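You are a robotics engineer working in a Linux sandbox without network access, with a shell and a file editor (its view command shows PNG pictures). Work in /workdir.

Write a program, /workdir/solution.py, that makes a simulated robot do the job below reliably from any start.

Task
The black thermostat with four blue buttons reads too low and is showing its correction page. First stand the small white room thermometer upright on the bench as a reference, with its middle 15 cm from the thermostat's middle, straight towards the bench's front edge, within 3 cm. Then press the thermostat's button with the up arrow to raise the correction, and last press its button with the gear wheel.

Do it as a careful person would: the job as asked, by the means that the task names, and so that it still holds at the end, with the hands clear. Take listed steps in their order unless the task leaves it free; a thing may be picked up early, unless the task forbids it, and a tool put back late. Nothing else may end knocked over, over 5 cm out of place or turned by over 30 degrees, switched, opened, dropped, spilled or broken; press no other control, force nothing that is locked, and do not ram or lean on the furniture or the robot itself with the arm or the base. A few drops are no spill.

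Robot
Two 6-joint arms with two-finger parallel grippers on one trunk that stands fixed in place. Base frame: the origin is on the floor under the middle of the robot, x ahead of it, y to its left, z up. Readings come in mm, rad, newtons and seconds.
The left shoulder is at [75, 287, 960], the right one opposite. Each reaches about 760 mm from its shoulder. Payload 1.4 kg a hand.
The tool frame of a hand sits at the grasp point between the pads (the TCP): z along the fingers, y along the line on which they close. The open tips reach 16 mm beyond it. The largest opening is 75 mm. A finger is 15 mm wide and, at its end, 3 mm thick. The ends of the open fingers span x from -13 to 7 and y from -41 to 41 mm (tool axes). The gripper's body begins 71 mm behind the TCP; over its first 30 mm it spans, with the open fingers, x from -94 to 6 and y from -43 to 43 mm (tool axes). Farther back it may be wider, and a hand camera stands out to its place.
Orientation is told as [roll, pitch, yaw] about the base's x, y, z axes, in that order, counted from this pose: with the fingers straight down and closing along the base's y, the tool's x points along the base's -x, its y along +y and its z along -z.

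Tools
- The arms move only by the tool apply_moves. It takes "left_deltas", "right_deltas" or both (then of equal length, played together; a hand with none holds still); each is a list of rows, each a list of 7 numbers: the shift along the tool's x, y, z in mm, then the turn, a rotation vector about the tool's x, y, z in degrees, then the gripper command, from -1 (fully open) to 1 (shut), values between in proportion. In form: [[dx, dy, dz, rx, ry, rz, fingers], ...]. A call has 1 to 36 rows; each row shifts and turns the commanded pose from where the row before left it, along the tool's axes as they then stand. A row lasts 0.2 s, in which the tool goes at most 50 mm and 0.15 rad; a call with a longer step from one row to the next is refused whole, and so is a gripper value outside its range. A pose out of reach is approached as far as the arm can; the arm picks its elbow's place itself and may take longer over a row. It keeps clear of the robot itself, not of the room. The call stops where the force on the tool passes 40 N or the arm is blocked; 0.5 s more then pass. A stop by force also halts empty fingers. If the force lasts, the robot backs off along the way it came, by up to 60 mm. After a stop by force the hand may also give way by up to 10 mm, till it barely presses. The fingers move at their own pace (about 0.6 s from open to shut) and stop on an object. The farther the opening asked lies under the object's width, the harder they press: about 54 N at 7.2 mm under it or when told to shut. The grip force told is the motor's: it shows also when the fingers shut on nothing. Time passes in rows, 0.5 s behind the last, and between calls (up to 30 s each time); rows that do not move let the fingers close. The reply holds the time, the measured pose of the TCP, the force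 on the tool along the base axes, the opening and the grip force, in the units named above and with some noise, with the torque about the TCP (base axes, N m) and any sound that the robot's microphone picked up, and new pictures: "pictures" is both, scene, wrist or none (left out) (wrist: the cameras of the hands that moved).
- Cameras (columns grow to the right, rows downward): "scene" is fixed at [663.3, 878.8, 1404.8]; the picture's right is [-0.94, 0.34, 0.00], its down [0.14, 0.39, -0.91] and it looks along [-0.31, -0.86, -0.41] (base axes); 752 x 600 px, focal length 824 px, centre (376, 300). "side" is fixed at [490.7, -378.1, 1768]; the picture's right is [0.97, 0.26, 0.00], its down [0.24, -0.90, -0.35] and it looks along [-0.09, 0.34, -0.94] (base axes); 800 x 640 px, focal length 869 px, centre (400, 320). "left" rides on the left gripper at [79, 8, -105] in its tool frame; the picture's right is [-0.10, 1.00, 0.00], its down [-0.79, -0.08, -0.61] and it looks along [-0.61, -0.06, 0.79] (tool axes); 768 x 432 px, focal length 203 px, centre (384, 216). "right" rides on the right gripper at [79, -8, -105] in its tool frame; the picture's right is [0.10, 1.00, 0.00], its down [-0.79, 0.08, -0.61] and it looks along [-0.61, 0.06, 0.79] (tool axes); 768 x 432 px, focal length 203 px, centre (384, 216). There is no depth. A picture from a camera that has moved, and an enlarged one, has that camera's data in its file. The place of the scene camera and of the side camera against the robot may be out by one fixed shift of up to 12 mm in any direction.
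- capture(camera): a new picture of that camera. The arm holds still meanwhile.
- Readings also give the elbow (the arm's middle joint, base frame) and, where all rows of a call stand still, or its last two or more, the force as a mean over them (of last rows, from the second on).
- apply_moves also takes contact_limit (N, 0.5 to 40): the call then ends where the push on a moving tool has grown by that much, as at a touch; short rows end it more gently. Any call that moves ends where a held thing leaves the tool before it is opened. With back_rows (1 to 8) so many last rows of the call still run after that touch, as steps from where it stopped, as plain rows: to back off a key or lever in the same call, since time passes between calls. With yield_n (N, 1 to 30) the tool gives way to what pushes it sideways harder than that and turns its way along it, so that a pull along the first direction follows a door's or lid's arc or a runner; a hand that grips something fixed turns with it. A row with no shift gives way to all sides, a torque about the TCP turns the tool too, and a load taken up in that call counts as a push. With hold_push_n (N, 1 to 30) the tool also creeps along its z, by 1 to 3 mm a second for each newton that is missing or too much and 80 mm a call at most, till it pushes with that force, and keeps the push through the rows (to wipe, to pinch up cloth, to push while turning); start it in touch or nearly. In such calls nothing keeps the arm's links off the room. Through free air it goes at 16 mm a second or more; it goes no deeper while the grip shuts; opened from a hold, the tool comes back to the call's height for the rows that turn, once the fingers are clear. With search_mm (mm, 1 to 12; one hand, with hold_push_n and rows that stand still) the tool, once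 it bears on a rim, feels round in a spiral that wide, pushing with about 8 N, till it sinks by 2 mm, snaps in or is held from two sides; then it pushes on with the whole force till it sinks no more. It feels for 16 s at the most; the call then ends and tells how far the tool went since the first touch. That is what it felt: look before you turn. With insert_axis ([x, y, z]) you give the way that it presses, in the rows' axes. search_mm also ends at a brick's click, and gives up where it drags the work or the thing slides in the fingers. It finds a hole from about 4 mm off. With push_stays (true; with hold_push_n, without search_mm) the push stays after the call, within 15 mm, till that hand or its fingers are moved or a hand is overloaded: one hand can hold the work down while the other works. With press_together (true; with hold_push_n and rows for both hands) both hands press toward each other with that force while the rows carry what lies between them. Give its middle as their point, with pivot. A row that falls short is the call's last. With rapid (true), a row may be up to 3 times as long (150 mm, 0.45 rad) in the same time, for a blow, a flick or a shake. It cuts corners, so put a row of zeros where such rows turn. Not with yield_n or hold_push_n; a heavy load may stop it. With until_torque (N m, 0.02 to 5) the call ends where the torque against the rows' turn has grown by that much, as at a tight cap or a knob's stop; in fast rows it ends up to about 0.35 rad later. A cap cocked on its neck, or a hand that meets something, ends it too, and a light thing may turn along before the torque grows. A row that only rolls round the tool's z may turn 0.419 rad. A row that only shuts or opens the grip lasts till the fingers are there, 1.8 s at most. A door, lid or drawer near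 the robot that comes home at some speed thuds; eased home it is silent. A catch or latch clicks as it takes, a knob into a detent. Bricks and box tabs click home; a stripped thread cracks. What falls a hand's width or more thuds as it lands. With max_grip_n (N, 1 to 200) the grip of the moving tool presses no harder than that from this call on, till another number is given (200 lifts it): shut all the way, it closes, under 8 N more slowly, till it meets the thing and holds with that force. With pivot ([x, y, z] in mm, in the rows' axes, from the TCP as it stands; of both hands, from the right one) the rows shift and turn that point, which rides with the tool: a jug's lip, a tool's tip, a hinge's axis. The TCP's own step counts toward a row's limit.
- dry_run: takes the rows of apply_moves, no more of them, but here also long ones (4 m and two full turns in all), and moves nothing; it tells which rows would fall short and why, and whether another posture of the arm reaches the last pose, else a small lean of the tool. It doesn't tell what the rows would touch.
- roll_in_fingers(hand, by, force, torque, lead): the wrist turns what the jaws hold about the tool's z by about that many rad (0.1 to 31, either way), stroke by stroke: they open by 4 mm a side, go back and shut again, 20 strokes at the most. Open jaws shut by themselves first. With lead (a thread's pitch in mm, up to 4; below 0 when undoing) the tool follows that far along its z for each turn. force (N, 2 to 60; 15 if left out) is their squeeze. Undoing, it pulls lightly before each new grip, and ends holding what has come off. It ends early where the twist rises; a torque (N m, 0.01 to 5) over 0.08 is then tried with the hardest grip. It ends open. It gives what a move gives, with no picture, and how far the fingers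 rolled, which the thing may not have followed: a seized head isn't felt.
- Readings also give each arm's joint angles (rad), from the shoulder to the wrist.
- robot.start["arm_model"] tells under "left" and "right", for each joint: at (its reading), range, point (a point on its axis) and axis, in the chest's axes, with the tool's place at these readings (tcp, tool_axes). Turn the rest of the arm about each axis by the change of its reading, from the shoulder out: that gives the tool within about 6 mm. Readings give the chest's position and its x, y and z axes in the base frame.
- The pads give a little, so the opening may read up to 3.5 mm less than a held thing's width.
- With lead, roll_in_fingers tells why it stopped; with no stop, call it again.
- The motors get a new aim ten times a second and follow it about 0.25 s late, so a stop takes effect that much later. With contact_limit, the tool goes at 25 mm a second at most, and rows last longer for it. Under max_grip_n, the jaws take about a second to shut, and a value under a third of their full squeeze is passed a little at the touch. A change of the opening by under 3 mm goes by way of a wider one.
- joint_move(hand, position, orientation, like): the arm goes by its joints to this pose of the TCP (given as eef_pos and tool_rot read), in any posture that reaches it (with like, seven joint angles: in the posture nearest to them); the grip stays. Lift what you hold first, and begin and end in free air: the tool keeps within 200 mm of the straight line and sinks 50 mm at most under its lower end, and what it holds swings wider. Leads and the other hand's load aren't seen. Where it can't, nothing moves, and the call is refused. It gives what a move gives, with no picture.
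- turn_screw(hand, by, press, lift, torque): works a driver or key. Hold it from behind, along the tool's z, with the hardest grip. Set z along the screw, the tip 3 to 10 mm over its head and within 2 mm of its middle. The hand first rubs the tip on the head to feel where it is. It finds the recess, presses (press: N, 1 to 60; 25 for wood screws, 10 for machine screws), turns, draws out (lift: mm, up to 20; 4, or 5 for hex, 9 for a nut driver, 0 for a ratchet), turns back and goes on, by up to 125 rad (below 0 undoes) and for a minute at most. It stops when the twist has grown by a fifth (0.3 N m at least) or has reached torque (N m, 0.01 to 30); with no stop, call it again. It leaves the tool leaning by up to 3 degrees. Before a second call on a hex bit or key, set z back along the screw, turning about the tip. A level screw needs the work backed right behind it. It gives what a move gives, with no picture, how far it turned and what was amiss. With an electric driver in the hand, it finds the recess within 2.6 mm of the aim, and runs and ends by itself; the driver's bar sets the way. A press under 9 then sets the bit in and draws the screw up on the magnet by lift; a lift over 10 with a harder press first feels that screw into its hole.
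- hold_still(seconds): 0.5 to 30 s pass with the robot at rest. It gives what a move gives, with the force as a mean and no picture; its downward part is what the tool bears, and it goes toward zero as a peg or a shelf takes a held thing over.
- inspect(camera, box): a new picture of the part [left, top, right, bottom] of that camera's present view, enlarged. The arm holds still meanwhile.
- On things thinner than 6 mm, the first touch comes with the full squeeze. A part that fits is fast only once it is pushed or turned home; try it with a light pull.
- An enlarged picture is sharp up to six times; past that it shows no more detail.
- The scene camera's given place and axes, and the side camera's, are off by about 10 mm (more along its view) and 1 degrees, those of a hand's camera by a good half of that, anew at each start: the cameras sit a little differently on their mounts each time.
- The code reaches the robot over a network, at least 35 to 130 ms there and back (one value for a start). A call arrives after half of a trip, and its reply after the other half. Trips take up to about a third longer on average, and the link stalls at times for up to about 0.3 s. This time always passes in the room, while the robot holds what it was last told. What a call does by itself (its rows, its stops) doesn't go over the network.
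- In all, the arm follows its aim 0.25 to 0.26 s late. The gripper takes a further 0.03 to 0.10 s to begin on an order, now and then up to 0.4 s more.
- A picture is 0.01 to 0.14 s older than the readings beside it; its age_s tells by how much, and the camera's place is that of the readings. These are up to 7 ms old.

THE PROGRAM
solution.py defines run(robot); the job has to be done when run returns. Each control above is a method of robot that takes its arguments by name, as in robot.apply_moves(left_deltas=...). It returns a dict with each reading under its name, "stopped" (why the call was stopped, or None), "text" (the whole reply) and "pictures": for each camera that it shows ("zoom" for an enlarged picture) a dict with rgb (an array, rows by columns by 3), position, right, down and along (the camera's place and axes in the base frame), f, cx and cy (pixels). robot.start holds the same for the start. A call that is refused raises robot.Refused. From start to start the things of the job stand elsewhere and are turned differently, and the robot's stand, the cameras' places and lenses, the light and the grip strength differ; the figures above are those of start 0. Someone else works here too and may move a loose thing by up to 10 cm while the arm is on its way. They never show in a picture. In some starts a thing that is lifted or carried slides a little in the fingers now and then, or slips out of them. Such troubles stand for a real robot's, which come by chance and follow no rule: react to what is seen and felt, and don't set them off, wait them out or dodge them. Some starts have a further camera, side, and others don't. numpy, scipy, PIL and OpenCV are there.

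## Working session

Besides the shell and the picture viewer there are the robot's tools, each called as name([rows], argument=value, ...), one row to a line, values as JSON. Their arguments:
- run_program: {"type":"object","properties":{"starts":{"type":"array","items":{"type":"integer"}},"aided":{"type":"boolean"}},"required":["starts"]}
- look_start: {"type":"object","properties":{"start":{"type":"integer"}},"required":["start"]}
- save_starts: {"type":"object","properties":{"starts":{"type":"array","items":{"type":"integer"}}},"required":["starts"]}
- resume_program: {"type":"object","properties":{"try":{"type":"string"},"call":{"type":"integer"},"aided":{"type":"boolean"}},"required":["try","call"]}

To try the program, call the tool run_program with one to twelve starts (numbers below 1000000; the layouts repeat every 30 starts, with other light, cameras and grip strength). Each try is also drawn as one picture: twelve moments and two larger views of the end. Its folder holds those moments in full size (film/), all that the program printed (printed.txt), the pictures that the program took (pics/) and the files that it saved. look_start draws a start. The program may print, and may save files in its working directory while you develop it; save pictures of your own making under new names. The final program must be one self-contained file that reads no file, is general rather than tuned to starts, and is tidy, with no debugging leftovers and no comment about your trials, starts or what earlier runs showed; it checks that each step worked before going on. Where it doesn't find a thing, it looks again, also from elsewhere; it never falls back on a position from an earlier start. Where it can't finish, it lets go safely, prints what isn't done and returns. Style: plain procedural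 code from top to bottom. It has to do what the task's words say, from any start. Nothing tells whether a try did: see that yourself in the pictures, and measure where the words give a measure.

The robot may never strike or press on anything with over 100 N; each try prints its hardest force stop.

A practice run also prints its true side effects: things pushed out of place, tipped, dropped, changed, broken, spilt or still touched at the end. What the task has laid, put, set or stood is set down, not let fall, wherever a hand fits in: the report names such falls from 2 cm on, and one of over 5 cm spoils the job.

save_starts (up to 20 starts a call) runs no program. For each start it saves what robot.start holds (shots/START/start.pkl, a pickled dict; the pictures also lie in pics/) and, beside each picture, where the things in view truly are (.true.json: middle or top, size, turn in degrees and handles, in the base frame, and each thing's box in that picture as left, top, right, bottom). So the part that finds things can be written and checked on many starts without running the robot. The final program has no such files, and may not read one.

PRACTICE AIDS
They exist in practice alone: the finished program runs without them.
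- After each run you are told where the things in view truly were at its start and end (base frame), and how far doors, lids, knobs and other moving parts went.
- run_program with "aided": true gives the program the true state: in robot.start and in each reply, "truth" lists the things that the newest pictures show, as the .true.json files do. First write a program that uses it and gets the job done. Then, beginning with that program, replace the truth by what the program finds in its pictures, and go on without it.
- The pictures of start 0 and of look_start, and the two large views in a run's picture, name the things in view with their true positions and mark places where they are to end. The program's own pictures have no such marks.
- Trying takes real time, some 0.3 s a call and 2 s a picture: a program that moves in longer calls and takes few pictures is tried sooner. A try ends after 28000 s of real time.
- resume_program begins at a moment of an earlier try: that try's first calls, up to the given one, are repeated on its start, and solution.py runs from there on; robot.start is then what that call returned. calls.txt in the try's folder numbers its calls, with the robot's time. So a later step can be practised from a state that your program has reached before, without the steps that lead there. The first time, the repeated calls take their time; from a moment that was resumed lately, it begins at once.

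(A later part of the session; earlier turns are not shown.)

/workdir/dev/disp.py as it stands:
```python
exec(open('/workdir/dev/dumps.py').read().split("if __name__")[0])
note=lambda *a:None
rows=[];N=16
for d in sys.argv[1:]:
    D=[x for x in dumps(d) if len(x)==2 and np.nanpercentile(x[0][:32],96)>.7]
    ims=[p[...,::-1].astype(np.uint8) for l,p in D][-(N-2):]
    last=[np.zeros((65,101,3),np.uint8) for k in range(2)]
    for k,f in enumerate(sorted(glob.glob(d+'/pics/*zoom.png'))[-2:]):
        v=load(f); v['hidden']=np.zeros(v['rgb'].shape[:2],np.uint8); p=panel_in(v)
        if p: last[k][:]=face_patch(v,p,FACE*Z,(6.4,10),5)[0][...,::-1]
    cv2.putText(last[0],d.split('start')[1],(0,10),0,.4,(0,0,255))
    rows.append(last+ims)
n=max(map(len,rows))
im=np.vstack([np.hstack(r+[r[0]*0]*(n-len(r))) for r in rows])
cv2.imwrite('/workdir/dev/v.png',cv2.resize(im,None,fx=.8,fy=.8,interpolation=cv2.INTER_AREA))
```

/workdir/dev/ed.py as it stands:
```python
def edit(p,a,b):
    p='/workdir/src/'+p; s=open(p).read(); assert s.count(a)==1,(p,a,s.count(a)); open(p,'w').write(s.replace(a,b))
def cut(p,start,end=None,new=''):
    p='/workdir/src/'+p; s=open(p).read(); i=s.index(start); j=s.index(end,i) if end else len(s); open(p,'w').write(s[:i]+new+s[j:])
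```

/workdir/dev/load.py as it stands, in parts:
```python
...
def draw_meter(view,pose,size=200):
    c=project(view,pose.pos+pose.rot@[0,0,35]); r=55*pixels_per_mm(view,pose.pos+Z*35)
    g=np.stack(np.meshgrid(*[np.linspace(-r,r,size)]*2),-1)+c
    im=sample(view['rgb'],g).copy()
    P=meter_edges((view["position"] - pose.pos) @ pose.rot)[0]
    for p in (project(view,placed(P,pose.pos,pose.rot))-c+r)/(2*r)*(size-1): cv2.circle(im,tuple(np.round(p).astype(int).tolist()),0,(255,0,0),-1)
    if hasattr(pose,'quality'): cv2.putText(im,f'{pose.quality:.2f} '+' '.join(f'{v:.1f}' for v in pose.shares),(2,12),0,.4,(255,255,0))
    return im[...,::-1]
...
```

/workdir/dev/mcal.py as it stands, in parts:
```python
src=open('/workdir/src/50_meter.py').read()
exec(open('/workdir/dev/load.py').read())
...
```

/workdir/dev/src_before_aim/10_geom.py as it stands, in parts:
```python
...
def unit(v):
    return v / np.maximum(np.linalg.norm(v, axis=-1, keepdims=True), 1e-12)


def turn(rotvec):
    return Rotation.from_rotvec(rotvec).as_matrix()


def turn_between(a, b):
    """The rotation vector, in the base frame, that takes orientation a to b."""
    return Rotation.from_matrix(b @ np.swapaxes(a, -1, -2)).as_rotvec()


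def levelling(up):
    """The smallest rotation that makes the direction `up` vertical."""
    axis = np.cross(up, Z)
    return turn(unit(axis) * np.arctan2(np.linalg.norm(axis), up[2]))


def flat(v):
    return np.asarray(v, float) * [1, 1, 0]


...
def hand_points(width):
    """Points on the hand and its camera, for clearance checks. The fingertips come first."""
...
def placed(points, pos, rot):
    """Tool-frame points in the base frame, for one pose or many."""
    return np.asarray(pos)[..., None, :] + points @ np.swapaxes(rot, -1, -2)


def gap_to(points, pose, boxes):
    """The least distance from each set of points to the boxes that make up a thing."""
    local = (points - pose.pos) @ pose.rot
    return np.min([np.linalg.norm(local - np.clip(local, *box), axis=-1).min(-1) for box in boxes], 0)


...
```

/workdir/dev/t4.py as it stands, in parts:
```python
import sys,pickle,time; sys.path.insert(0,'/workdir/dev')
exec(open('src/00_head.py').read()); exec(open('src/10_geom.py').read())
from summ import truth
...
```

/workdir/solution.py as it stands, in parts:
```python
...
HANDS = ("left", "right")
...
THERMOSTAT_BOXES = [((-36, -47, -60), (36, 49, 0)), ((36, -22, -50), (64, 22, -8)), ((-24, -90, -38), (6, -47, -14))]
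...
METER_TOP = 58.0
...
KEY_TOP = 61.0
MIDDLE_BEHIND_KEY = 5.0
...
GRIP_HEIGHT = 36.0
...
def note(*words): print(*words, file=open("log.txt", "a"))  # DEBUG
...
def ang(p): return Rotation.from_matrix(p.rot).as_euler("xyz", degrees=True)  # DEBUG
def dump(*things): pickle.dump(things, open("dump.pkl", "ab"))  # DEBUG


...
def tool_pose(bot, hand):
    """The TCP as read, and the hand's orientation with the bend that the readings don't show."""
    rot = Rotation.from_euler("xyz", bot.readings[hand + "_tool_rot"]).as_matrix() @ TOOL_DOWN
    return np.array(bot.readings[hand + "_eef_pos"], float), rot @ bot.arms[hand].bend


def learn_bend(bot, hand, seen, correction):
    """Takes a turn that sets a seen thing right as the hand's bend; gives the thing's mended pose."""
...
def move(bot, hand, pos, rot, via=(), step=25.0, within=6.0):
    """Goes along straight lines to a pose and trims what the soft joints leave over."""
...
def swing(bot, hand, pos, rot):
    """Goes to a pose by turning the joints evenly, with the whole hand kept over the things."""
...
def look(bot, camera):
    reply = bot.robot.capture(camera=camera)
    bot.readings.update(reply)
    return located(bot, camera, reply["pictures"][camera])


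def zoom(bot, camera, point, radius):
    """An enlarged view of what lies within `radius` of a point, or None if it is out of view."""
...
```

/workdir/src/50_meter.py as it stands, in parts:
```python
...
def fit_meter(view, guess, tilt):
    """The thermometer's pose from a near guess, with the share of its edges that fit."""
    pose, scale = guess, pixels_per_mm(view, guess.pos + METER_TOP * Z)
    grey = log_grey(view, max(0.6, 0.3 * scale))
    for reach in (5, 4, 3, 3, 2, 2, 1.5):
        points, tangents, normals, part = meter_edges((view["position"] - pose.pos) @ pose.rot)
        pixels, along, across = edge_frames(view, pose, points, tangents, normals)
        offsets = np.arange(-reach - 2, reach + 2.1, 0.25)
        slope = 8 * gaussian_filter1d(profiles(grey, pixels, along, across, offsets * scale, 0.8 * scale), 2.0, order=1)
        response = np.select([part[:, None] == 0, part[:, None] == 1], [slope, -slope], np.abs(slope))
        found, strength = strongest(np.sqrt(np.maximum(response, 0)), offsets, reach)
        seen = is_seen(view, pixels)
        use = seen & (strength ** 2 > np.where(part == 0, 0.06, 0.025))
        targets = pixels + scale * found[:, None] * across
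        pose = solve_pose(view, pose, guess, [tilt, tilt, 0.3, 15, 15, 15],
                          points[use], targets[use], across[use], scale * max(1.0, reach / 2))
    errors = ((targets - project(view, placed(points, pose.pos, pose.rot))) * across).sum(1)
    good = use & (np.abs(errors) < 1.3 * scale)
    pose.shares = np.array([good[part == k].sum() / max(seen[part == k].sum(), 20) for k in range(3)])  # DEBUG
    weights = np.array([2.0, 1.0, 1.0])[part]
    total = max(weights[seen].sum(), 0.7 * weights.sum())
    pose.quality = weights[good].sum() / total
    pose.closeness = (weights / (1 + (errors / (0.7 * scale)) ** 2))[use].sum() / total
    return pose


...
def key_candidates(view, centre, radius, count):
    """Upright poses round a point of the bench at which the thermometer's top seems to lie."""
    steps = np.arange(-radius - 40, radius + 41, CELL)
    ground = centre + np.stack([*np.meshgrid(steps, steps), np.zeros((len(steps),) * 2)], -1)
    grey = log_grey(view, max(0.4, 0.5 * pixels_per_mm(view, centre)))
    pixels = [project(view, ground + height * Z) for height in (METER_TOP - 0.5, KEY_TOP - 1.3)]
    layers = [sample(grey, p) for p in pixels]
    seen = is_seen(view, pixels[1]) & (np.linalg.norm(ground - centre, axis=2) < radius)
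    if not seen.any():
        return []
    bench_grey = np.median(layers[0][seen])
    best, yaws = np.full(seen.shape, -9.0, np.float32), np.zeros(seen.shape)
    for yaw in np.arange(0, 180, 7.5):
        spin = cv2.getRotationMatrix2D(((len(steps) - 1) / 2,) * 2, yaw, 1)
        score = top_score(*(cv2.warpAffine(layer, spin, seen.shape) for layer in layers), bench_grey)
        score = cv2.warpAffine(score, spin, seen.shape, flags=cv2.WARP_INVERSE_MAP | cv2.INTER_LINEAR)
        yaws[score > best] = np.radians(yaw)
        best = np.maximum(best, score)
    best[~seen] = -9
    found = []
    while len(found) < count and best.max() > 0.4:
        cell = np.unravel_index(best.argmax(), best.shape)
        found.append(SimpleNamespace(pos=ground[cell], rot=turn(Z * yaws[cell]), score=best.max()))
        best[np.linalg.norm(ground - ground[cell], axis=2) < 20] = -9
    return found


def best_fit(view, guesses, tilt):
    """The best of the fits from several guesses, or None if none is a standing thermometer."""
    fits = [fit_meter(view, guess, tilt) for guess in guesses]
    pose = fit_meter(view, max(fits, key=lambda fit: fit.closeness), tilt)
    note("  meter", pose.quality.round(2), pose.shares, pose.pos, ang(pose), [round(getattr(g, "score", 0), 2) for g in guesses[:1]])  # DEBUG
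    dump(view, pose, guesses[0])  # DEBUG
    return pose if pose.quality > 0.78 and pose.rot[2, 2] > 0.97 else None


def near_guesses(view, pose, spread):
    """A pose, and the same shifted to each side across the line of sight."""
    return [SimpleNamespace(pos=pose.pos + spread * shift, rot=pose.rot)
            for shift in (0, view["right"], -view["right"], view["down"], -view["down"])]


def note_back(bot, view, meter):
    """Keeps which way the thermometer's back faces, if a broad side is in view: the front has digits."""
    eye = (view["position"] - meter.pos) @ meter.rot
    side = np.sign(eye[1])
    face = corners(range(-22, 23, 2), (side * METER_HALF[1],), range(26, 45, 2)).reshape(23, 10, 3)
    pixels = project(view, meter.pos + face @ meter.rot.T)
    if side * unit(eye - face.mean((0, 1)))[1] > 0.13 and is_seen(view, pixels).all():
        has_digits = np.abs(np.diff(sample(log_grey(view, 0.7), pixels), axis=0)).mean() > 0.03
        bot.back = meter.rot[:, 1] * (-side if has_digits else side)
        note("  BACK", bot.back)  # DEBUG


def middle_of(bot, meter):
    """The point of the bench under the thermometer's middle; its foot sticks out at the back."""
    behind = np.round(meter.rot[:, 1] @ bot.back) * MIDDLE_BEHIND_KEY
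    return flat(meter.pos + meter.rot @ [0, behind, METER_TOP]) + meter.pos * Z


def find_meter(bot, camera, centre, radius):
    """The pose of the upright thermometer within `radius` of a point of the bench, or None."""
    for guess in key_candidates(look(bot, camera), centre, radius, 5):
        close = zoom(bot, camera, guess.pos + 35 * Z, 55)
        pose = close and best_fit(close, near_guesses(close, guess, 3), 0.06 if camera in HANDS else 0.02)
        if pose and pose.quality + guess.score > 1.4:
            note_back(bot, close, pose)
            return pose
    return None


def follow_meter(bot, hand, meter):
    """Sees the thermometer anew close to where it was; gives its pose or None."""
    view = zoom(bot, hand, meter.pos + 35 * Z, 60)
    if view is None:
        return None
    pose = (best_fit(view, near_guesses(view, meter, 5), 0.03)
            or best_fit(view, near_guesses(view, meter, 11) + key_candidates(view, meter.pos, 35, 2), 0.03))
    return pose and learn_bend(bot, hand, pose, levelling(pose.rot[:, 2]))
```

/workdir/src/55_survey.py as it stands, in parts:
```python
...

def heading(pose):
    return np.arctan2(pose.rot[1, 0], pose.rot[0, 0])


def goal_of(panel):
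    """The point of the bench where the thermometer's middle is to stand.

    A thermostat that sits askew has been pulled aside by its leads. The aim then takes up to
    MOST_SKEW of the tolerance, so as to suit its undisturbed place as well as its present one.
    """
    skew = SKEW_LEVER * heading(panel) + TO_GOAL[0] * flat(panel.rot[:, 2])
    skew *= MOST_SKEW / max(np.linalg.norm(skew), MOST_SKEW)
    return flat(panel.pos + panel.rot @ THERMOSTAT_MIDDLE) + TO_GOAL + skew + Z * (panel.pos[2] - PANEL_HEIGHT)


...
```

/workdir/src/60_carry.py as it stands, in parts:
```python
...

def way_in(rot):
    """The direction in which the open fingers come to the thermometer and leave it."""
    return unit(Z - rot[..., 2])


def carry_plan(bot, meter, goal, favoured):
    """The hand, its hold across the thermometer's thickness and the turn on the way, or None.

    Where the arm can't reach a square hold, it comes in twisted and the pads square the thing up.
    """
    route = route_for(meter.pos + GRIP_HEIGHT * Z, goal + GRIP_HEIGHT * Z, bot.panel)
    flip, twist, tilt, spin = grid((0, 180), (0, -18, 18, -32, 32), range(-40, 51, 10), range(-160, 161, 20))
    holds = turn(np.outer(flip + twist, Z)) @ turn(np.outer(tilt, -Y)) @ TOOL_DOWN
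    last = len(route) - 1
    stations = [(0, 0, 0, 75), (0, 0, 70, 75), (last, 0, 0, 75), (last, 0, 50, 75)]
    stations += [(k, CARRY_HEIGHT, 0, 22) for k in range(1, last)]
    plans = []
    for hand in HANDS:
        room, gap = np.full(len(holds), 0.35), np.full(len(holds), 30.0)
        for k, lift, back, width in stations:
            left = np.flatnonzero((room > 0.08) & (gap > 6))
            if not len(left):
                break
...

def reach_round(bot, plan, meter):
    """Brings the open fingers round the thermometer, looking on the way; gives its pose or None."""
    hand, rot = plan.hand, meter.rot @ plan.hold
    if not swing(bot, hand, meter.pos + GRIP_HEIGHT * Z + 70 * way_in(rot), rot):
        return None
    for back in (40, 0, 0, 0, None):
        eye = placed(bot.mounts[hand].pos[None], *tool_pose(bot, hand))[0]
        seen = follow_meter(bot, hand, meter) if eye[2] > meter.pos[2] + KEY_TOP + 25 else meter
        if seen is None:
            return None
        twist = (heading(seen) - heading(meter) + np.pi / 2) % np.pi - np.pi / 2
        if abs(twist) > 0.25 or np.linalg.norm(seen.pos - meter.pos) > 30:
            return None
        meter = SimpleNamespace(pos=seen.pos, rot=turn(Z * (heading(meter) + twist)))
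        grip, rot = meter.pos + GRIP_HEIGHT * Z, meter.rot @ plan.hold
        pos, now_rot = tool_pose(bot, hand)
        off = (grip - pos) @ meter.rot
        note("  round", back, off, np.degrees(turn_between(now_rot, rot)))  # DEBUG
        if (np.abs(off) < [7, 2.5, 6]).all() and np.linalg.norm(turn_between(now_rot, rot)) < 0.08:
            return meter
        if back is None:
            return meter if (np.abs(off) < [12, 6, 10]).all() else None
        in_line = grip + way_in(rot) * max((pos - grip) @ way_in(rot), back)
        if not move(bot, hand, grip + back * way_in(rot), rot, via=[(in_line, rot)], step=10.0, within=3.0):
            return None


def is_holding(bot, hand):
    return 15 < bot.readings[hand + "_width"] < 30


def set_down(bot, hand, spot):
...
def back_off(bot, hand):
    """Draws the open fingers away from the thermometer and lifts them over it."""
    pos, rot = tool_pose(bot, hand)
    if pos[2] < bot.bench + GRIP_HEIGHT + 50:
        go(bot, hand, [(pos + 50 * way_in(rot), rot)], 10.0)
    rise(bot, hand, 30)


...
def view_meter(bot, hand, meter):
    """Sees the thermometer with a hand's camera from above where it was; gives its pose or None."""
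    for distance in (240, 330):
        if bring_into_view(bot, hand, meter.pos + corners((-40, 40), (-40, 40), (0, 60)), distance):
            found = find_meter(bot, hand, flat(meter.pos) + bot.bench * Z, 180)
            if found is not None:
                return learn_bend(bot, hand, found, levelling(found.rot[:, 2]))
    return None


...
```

```bash
cd /workdir; python3 - <<'EOF'
exec(open('/workdir/dev/ed.py').read())
cut('50_meter.py','def best_fit','def note_back','''def best_fit(view, guesses, tilt):
    """The best of the fits from several guesses, or None if none is a standing thermometer."""
    fits = [fit_meter(view, guess, tilt) for guess in guesses]
    pose = fit_meter(view, max(fits, key=lambda fit: fit.closeness), tilt)
    note("  meter", pose.quality.round(2), pose.closeness.round(2), pose.pos, ang(pose))  # DEBUG
    dump(view, pose, guesses[len(guesses) // 2])  # DEBUG
    return pose if pose.quality > 0.78 and pose.rot[2, 2] > 0.97 else None


def near_guesses(view, pose, steps):
    """A pose shifted by these steps each way across the line of sight."""
    return [SimpleNamespace(pos=pose.pos + right * view["right"] + down * view["down"], rot=pose.rot)
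            for right in steps for down in steps]


def under_top(pose):
    """A fitted pose set upright under its top, which a fit tells far better than the tilt."""
    return SimpleNamespace(pos=pose.pos + METER_TOP * (pose.rot[:, 2] - Z), rot=turn(Z * heading(pose)))


''')
cut('50_meter.py','def middle_of',None,'''def middle_of(bot, meter):
    """The point of the bench under the thermometer's middle; its foot sticks out at the back."""
    return meter.pos + MIDDLE_BEHIND_KEY * meter.rot[:, 1] * np.round(meter.rot[:, 1] @ bot.back)


def find_meter(bot, camera, centre, radius):
    """The pose of the upright thermometer within `radius` of a point of the bench, or None."""
    for guess in key_candidates(look(bot, camera), centre, radius, 5):
        close = zoom(bot, camera, guess.pos + 35 * Z, 55)
        pose = close and best_fit(close, near_guesses(close, guess, (-3, 0, 3)), 0.04 if camera in HANDS else 0.02)
        if pose and pose.quality + guess.score > 1.4:
            note_back(bot, close, pose)
            return under_top(pose)
    return None


def follow_meter(bot, hand, meter):
    """Sees the thermometer anew close to where it was; gives its pose or None."""
    view = zoom(bot, hand, meter.pos + 35 * Z, 75)
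    if view is None:
        return None
    guesses = near_guesses(view, meter, range(-24, 25, 8)) + key_candidates(view, meter.pos, 45, 2)
    pose = best_fit(view, guesses, 0.04)
    return pose and under_top(pose)
''')
edit('50_meter.py','''    pose.shares = np.array([good[part == k].sum() / max(seen[part == k].sum(), 20) for k in range(3)])  # DEBUG
''','')
cut('55_survey.py','def heading','def goal_of')
cut('10_geom.py','def levelling','def flat','''def heading(pose):
    return np.arctan2(pose.rot[1, 0], pose.rot[0, 0])


''')
cut('60_carry.py','def way_in','def carry_plan','''def way_in(rot):
    """The offset from which the open fingers come to the thermometer.

    It is longer for a slanting hand, whose camera hangs too low to see the top from close by.
    """
    return unit(Z - rot[..., 2]) * (70 + 80 * np.maximum(-rot[..., 2, :1], 0))


''')
edit('60_carry.py','[(0, 0, 0, 75), (0, 0, 70, 75), (last, 0, 0, 75), (last, 0, 50, 75)]','[(0, 0, 0, 75), (0, 0, 1, 75), (last, 0, 0, 75), (last, 0, 0.7, 75)]')
cut('60_carry.py','def reach_round','def is_holding','''def reach_round(bot, plan, meter):
    """Brings the open fingers round the thermometer, looking on the way; gives its pose or None."""
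    hand, rot = plan.hand, meter.rot @ plan.hold
    if not swing(bot, hand, meter.pos + GRIP_HEIGHT * Z + way_in(rot), rot):
        return None
    for back in (0.55, 0, 0, 0, None):
        pos, now_rot = tool_pose(bot, hand)
        sees_top = (pos + now_rot @ bot.mounts[hand].pos - meter.pos)[2] > KEY_TOP + 25
        seen = follow_meter(bot, hand, meter) if sees_top else meter
        if seen is None:
            return None
        twist = (heading(seen) - heading(meter) + np.pi / 2) % np.pi - np.pi / 2
        if abs(twist) > 0.3 or np.linalg.norm(seen.pos - meter.pos) > 45:
            return None
        meter = SimpleNamespace(pos=seen.pos, rot=turn(Z * twist) @ meter.rot)
        grip, rot = meter.pos + GRIP_HEIGHT * Z, meter.rot @ plan.hold
        off = (grip - pos) @ meter.rot
        note("  round", back, off, np.degrees(turn_between(now_rot, rot)))  # DEBUG
        if (np.abs(off) < [7, 2.5, 6]).all() and np.linalg.norm(turn_between(now_rot, rot)) < 0.08:
            return meter
        if back is None:
            return meter if (np.abs(off) < [12, 6, 10]).all() else None
        way = way_in(rot)
        in_line = grip + way * max((pos - grip) @ way / (way @ way), back)
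        if gap_to(placed(hand_points(75.0), grip, rot), bot.panel, THERMOSTAT_BOXES) == 0:
            return None
        if not move(bot, hand, grip + back * way, rot, via=[(in_line, rot)], step=10.0, within=3.0):
            return None


''')
edit('60_carry.py','pos + 50 * way_in(rot)','pos + 0.7 * way_in(rot)')
edit('60_carry.py','''                return learn_bend(bot, hand, found, levelling(found.rot[:, 2]))
''','''                return found
''')
EOF
sed -i "s/ '+' '.join(f'{v:.1f}' for v in pose.shares)/ {pose.closeness:.2f}'/" dev/load.py; grep -n closeness dev/load.py | cut -c1-200; bash dev/build.sh; grep -n "levelling\|learn_bend" solution.py
```

```text
18:    if hasattr(pose,'quality'): cv2.putText(im,f'{pose.quality:.2f} {pose.closeness:.2f}',(2,12),0,.4,(255,255,0))
194:def learn_bend(bot, hand, seen, correction):
919:        panel = learn_bend(bot, camera, panel, bot.panel_rot @ panel.rot.T)
```

run_program(starts=[23,53,15,18,13,16])

```text
start 23: the program ran to its end; ended at 162 s after 162 calls; force stops 0; side effects: none; picture: runs/045_start23/film.png
truly, at the start (base frame, mm): room thermometer middle [589.0, -56.0, 829.0], turned 136.0 degrees; work bench top [750.0, 150.0, 800.0], turned -90.0 degrees; heater lock ring middle [657.0, 147.0, 834.0], turned to 0.0 degrees (shut 0.0, open 360.0); heater plug middle [655.0, 137.0, 833.0], turned 136.0 degrees; thermostat middle [673.0, 197.0, 830.0], turned -101.0 degrees; heater lead middle [665.0, 240.0, 807.0]; unit button middle [593.0, -52.0, 858.0], slid to -0.0 (shut 0.0, open 2.0); sensor housing middle [714.0, 190.0, 830.0], slid to 0.0 (shut 0.0, open 0.0); sensor cap middle [728.0, 187.0, 829.0], turned -101.0 degrees
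truly, at the end (base frame, mm): room thermometer middle [514.0, 203.0, 829.0], turned 136.0 degrees; work bench top [750.0, 150.0, 800.0], turned -90.0 degrees; up arrow button middle [687.0, 219.0, 857.0], slid to -0.0 (shut 0.0, open 1.0); settings button middle [677.0, 168.0, 856.0], slid to -0.0 (shut 0.0, open 1.0); unit button middle [518.0, 207.0, 858.0], slid to -0.0 (shut 0.0, open 2.0)
truly, parts that move: heater lock ring turns from 0 (shut) to 360 (open) degrees: 0 at the start, 0 to 0 on the way, 0 at the end; unit button slides from 0 (shut) to 2 (open) mm: -0 at the start, -0 to -0 on the way, -0 at the end; sensor housing slides from 0 (shut) to 0 (open) mm: 0 at the start, 0 to 0 on the way, 0 at the end; up arrow button slides from 0 (shut) to 1 (open) mm: -0 at the start, -0 to -0 on the way, -0 at the end; settings button slides from 0 (shut) to 1 (open) mm: -0 at the start, -0 to -0 on the way, -0 at the end; power button slides from 0 (shut) to 1 (open) mm: -0 at the start, -0 to -0 on the way, -0 at the end; down arrow button slides from 0 (shut) to 1 (open) mm: -0 at the start, -0 to -0 on the way, -0 at the end; output socket slides from 0 (shut) to 0 (open) mm: 0 at the start, 0 to 0 on the way, 0 at the end
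Done: standing the thermometer 15 cm before the thermostat
Done: pressing the up button
Done: pressing the gear button

start 53: the program ran to its end; ended at 191 s after 177 calls; force stops 0; side effects: none; picture: runs/045_start53/film.png
truly, at the start (base frame, mm): room thermometer middle [589.0, -56.0, 829.0], turned 136.0 degrees; work bench top [750.0, 150.0, 800.0], turned -90.0 degrees; heater lock ring middle [657.0, 147.0, 834.0], turned to 0.0 degrees (shut 0.0, open 360.0); heater plug middle [655.0, 137.0, 833.0], turned 136.0 degrees; thermostat middle [673.0, 197.0, 830.0], turned -101.0 degrees; heater lead middle [665.0, 240.0, 807.0]; unit button middle [593.0, -52.0, 858.0], slid to -0.0 (shut 0.0, open 2.0); sensor housing middle [714.0, 190.0, 830.0], slid to 0.0 (shut 0.0, open 0.0)
truly, at the end (base frame, mm): room thermometer middle [513.0, 204.0, 829.0], turned 138.0 degrees; work bench top [750.0, 150.0, 800.0], turned -90.0 degrees; up arrow button middle [687.0, 219.0, 857.0], slid to -0.0 (shut 0.0, open 1.0); settings button middle [677.0, 168.0, 856.0], slid to -0.0 (shut 0.0, open 1.0); unit button middle [517.0, 208.0, 858.0], slid to -0.0 (shut 0.0, open 2.0)
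truly, parts that move: heater lock ring turns from 0 (shut) to 360 (open) degrees: 0 at the start, 0 to 0 on the way, 0 at the end; unit button slides from 0 (shut) to 2 (open) mm: -0 at the start, -0 to -0 on the way, -0 at the end; sensor housing slides from 0 (shut) to 0 (open) mm: 0 at the start, 0 to 0 on the way, 0 at the end; up arrow button slides from 0 (shut) to 1 (open) mm: -0 at the start, -0 to -0 on the way, -0 at the end; settings button slides from 0 (shut) to 1 (open) mm: -0 at the start, -0 to 0.2 on the way, -0 at the end; power button slides from 0 (shut) to 1 (open) mm: -0 at the start, -0 to -0 on the way, -0 at the end; down arrow button slides from 0 (shut) to 1 (open) mm: -0 at the start, -0 to -0 on the way, -0 at the end; output socket slides from 0 (shut) to 0 (open) mm: 0 at the start, 0 to 0 on the way, 0 at the end
Done: standing the thermometer 15 cm before the thermostat
Done: pressing the up button
Done: pressing the gear button

start 15: the program ran to its end; ended at 170 s after 143 calls; force stops 0; side effects: none; picture: runs/045_start15/film.png
truly, at the start (base frame, mm): room thermometer middle [550.0, -147.0, 829.0], turned 134.0 degrees; work bench top [700.0, 100.0, 800.0], turned -90.0 degrees; up arrow button middle [659.0, 191.0, 857.0], slid to -0.0 (shut 0.0, open 1.0); settings button middle [650.0, 141.0, 856.0], slid to -0.0 (shut 0.0, open 1.0); down arrow button middle [644.0, 194.0, 858.0], slid to -0.0 (shut 0.0, open 1.0); power button middle [635.0, 143.0, 856.0], slid to -0.0 (shut 0.0, open 1.0); heater lead middle [619.0, 195.0, 807.0]; heater lock ring middle [631.0, 119.0, 833.0], turned to 0.0 degrees (shut 0.0, open 360.0); heater plug middle [630.0, 109.0, 833.0], turned 115.0 degrees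; thermostat middle [646.0, 169.0, 830.0], turned -100.0 degrees; sensor housing middle [687.0, 163.0, 830.0], slid to 0.0 (shut 0.0, open 0.0); unit button middle [554.0, -143.0, 858.0], slid to -0.0 (shut 0.0, open 2.0); sensor cap middle [701.0, 161.0, 830.0], turned -100.0 degrees; supply lead middle [681.0, 86.0, 807.0]
truly, at the end (base frame, mm): room thermometer middle [486.0, 178.0, 829.0], turned -148.0 degrees; work bench top [700.0, 100.0, 800.0], turned -90.0 degrees; up arrow button middle [658.0, 191.0, 857.0], slid to -0.0 (shut 0.0, open 1.0); settings button middle [650.0, 140.0, 856.0], slid to -0.0 (shut 0.0, open 1.0); unit button middle [482.0, 183.0, 858.0], slid to -0.0 (shut 0.0, open 2.0)
truly, parts that move: up arrow button slides from 0 (shut) to 1 (open) mm: -0 at the start, -0 to -0 on the way, -0 at the end; settings button slides from 0 (shut) to 1 (open) mm: -0 at the start, -0 to -0 on the way, -0 at the end; down arrow button slides from 0 (shut) to 1 (open) mm: -0 at the start, -0 to -0 on the way, -0 at the end; power button slides from 0 (shut) to 1 (open) mm: -0 at the start, -0 to -0 on the way, -0 at the end; heater lock ring turns from 0 (shut) to 360 (open) degrees: 0 at the start, 0 to 0 on the way, 0 at the end; sensor housing slides from 0 (shut) to 0 (open) mm: 0 at the start, 0 to 0 on the way, 0 at the end; unit button slides from 0 (shut) to 2 (open) mm: -0 at the start, -0 to -0 on the way, -0 at the end; output socket slides from 0 (shut) to 0 (open) mm: 0 at the start, 0 to 0 on the way, 0 at the end
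Done: standing the thermometer 15 cm before the thermostat
Done: pressing the up button
Done: pressing the gear button

start 18: the program ran to its end; ended at 184 s after 147 calls; force stops 0; side effects: none; picture: runs/045_start18/film.png
truly, at the start (base frame, mm): room thermometer middle [602.0, -59.0, 829.0], turned 7.0 degrees; work bench top [700.0, 100.0, 800.0], turned -90.0 degrees; up arrow button middle [658.0, 157.0, 857.0], slid to -0.0 (shut 0.0, open 1.0); settings button middle [654.0, 106.0, 856.0], slid to -0.0 (shut 0.0, open 1.0); power button middle [639.0, 107.0, 857.0], slid to -0.0 (shut 0.0, open 1.0); down arrow button middle [643.0, 159.0, 858.0], slid to -0.0 (shut 0.0, open 1.0); heater lock ring middle [637.0, 83.0, 834.0], turned to 0.0 degrees (shut 0.0, open 360.0); heater plug middle [636.0, 72.0, 833.0], turned 148.0 degrees; heater lead middle [630.0, 181.0, 806.0]; thermostat middle [647.0, 134.0, 830.0], turned -94.0 degrees; unit button middle [603.0, -65.0, 858.0], slid to -0.0 (shut 0.0, open 2.0); sensor housing middle [689.0, 132.0, 829.0], slid to 0.0 (shut 0.0, open 0.0); sensor cap middle [702.0, 131.0, 829.0], turned -94.0 degrees
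truly, at the end (base frame, mm): room thermometer middle [488.0, 146.0, 829.0], turned 28.0 degrees; work bench top [700.0, 100.0, 800.0], turned -90.0 degrees; up arrow button middle [658.0, 156.0, 857.0], slid to -0.0 (shut 0.0, open 1.0); settings button middle [652.0, 105.0, 856.0], slid to -0.0 (shut 0.0, open 1.0); unit button middle [491.0, 140.0, 858.0], slid to -0.0 (shut 0.0, open 2.0); pencil middle [680.0, -512.0, 804.0], turned -4.0 degrees
truly, parts that move: up arrow button slides from 0 (shut) to 1 (open) mm: -0 at the start, -0 to -0 on the way, -0 at the end; settings button slides from 0 (shut) to 1 (open) mm: -0 at the start, -0 to -0 on the way, -0 at the end; power button slides from 0 (shut) to 1 (open) mm: -0 at the start, -0 to -0 on the way, -0 at the end; down arrow button slides from 0 (shut) to 1 (open) mm: -0 at the start, -0 to -0 on the way, -0 at the end; heater lock ring turns from 0 (shut) to 360 (open) degrees: 0 at the start, 0 to 0 on the way, 0 at the end; unit button slides from 0 (shut) to 2 (open) mm: -0 at the start, -0 to -0 on the way, -0 at the end; sensor housing slides from 0 (shut) to 0 (open) mm: 0 at the start, 0 to 0 on the way, 0 at the end; output socket slides from 0 (shut) to 0 (open) mm: 0 at the start, 0 to 0 on the way, 0 at the end
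Done: standing the thermometer 15 cm before the thermostat
Done: pressing the up button
Done: pressing the gear button

start 13: the program ran to its end; ended at 285 s after 250 calls; force stops 0; side effects: none; picture: runs/045_start13/film.png
truly, at the start (base frame, mm): room thermometer middle [540.0, -119.0, 829.0], turned -50.0 degrees; work bench top [750.0, 50.0, 800.0], turned -90.0 degrees; up arrow button middle [694.0, 103.0, 857.0], slid to -0.0 (shut 0.0, open 1.0); settings button middle [689.0, 52.0, 856.0], slid to -0.0 (shut 0.0, open 1.0); unit button middle [535.0, -123.0, 858.0], slid to -0.0 (shut 0.0, open 2.0); power button middle [675.0, 53.0, 857.0], slid to -0.0 (shut 0.0, open 1.0); down arrow button middle [679.0, 105.0, 858.0], slid to -0.0 (shut 0.0, open 1.0)
truly, at the end (base frame, mm): room thermometer middle [525.0, 89.0, 829.0], turned -51.0 degrees; work bench top [750.0, 50.0, 800.0], turned -90.0 degrees; up arrow button middle [695.0, 103.0, 857.0], slid to -0.0 (shut 0.0, open 1.0); settings button middle [689.0, 52.0, 856.0], slid to -0.0 (shut 0.0, open 1.0)
truly, parts that move: up arrow button slides from 0 (shut) to 1 (open) mm: -0 at the start, -0 to -0 on the way, -0 at the end; settings button slides from 0 (shut) to 1 (open) mm: -0 at the start, -0 to -0 on the way, -0 at the end; unit button slides from 0 (shut) to 2 (open) mm: -0 at the start, -0 to -0 on the way, -0 at the end; power button slides from 0 (shut) to 1 (open) mm: -0 at the start, -0 to -0 on the way, -0 at the end; down arrow button slides from 0 (shut) to 1 (open) mm: -0 at the start, -0 to -0 on the way, -0 at the end; heater lock ring turns from 0 (shut) to 360 (open) degrees: 0 at the start, 0 to 0 on the way, 0 at the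 end; sensor housing slides from 0 (shut) to 0 (open) mm: 0 at the start, 0 to 0 on the way, 0 at the end; fan lock ring turns from 0 (shut) to 360 (open) degrees: 360 at the start, 360 to 360 on the way, 360 at the end
Done: standing the thermometer 15 cm before the thermostat
Done: pressing the up button
Done: pressing the gear button

start 16: the program ran to its end; ended at 161 s after 128 calls; force stops 0; side effects: none; picture: runs/045_start16/film.png
truly, at the start (base frame, mm): room thermometer middle [563.0, -162.0, 829.0], turned -101.0 degrees; work bench top [750.0, 100.0, 800.0], turned -90.0 degrees; settings button middle [687.0, 74.0, 856.0], slid to -0.0 (shut 0.0, open 1.0); power button middle [672.0, 75.0, 857.0], slid to -0.0 (shut 0.0, open 1.0); heater lock ring middle [670.0, 51.0, 834.0], turned to 0.0 degrees (shut 0.0, open 360.0); heater plug middle [669.0, 40.0, 834.0], turned 152.0 degrees; thermostat middle [680.0, 102.0, 830.0], turned -95.0 degrees; unit button middle [557.0, -161.0, 858.0], slid to -0.0 (shut 0.0, open 2.0); heater lead middle [679.0, 176.0, 806.0]
truly, at the end (base frame, mm): room thermometer middle [522.0, 103.0, 829.0], turned -119.0 degrees; work bench top [750.0, 100.0, 800.0], turned -90.0 degrees; up arrow button middle [691.0, 125.0, 857.0], slid to -0.0 (shut 0.0, open 1.0); settings button middle [687.0, 74.0, 856.0], slid to -0.0 (shut 0.0, open 1.0)
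truly, parts that move: settings button slides from 0 (shut) to 1 (open) mm: -0 at the start, -0 to -0 on the way, -0 at the end; power button slides from 0 (shut) to 1 (open) mm: -0 at the start, -0 to -0 on the way, -0 at the end; heater lock ring turns from 0 (shut) to 360 (open) degrees: 0 at the start, 0 to 0 on the way, 0 at the end; unit button slides from 0 (shut) to 2 (open) mm: -0 at the start, -0 to -0 on the way, -0 at the end; up arrow button slides from 0 (shut) to 1 (open) mm: -0 at the start, -0 to -0 on the way, -0 at the end; down arrow button slides from 0 (shut) to 1 (open) mm: -0 at the start, -0 to -0 on the way, -0 at the end; output socket slides from 0 (shut) to 0 (open) mm: 0 at the start, 0 to 0 on the way, 0 at the end; sensor housing slides from 0 (shut) to 0 (open) mm: 0 at the start, 0 to 0 on the way, 0 at the end
Done: standing the thermometer 15 cm before the thermostat
Done: pressing the up button
Done: pressing the gear button
```

```bash
cd /workdir; ls; ls runs | tail -5; wc -l src/*.py solution.py; cat dev/rep.sh; cat dev/build.sh
```

```text
dev
pics
runs
shots
solution.py
src
start0
045_start15
045_start16
045_start18
045_start23
045_start53
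    60 src/00_head.py
     6 src/05_debug.py
   113 src/10_geom.py
   125 src/20_motion.py
   150 src/30_camera.py
   189 src/40_panel.py
   162 src/50_meter.py
   136 src/55_survey.py
   213 src/60_carry.py
   186 src/70_press.py
    53 src/90_run.py
  1415 solution.py
  2808 total
#!/bin/bash
for d in "$@"; do echo "$(basename $d): $(grep -E '^MISS|^PRESS|gripped|!!' $d/log.txt | grep -v 'heard: click' | sed 's/  */ /g; s/^ //' | cut -c1-110 | sed 's/\(gripped [0-9.]*\).*/\1/' | tr '\n' ';') views=$(grep -c '^  view' $d/log.txt) off=$(grep -c '^   off' $d/log.txt) seen=$(grep '^  seen' $d/log.txt | sort | head -1 | cut -c8-)"; done
python3 /workdir/dev/disp.py "$@"
#!/bin/bash
# build.sh [extra files]
cd /workdir; : > solution.py
for f in src/*.py "$@"; do cat $f >> solution.py; echo -e "\n" >> solution.py; done
python3 -c "import ast;ast.parse(open('solution.py').read())"
```

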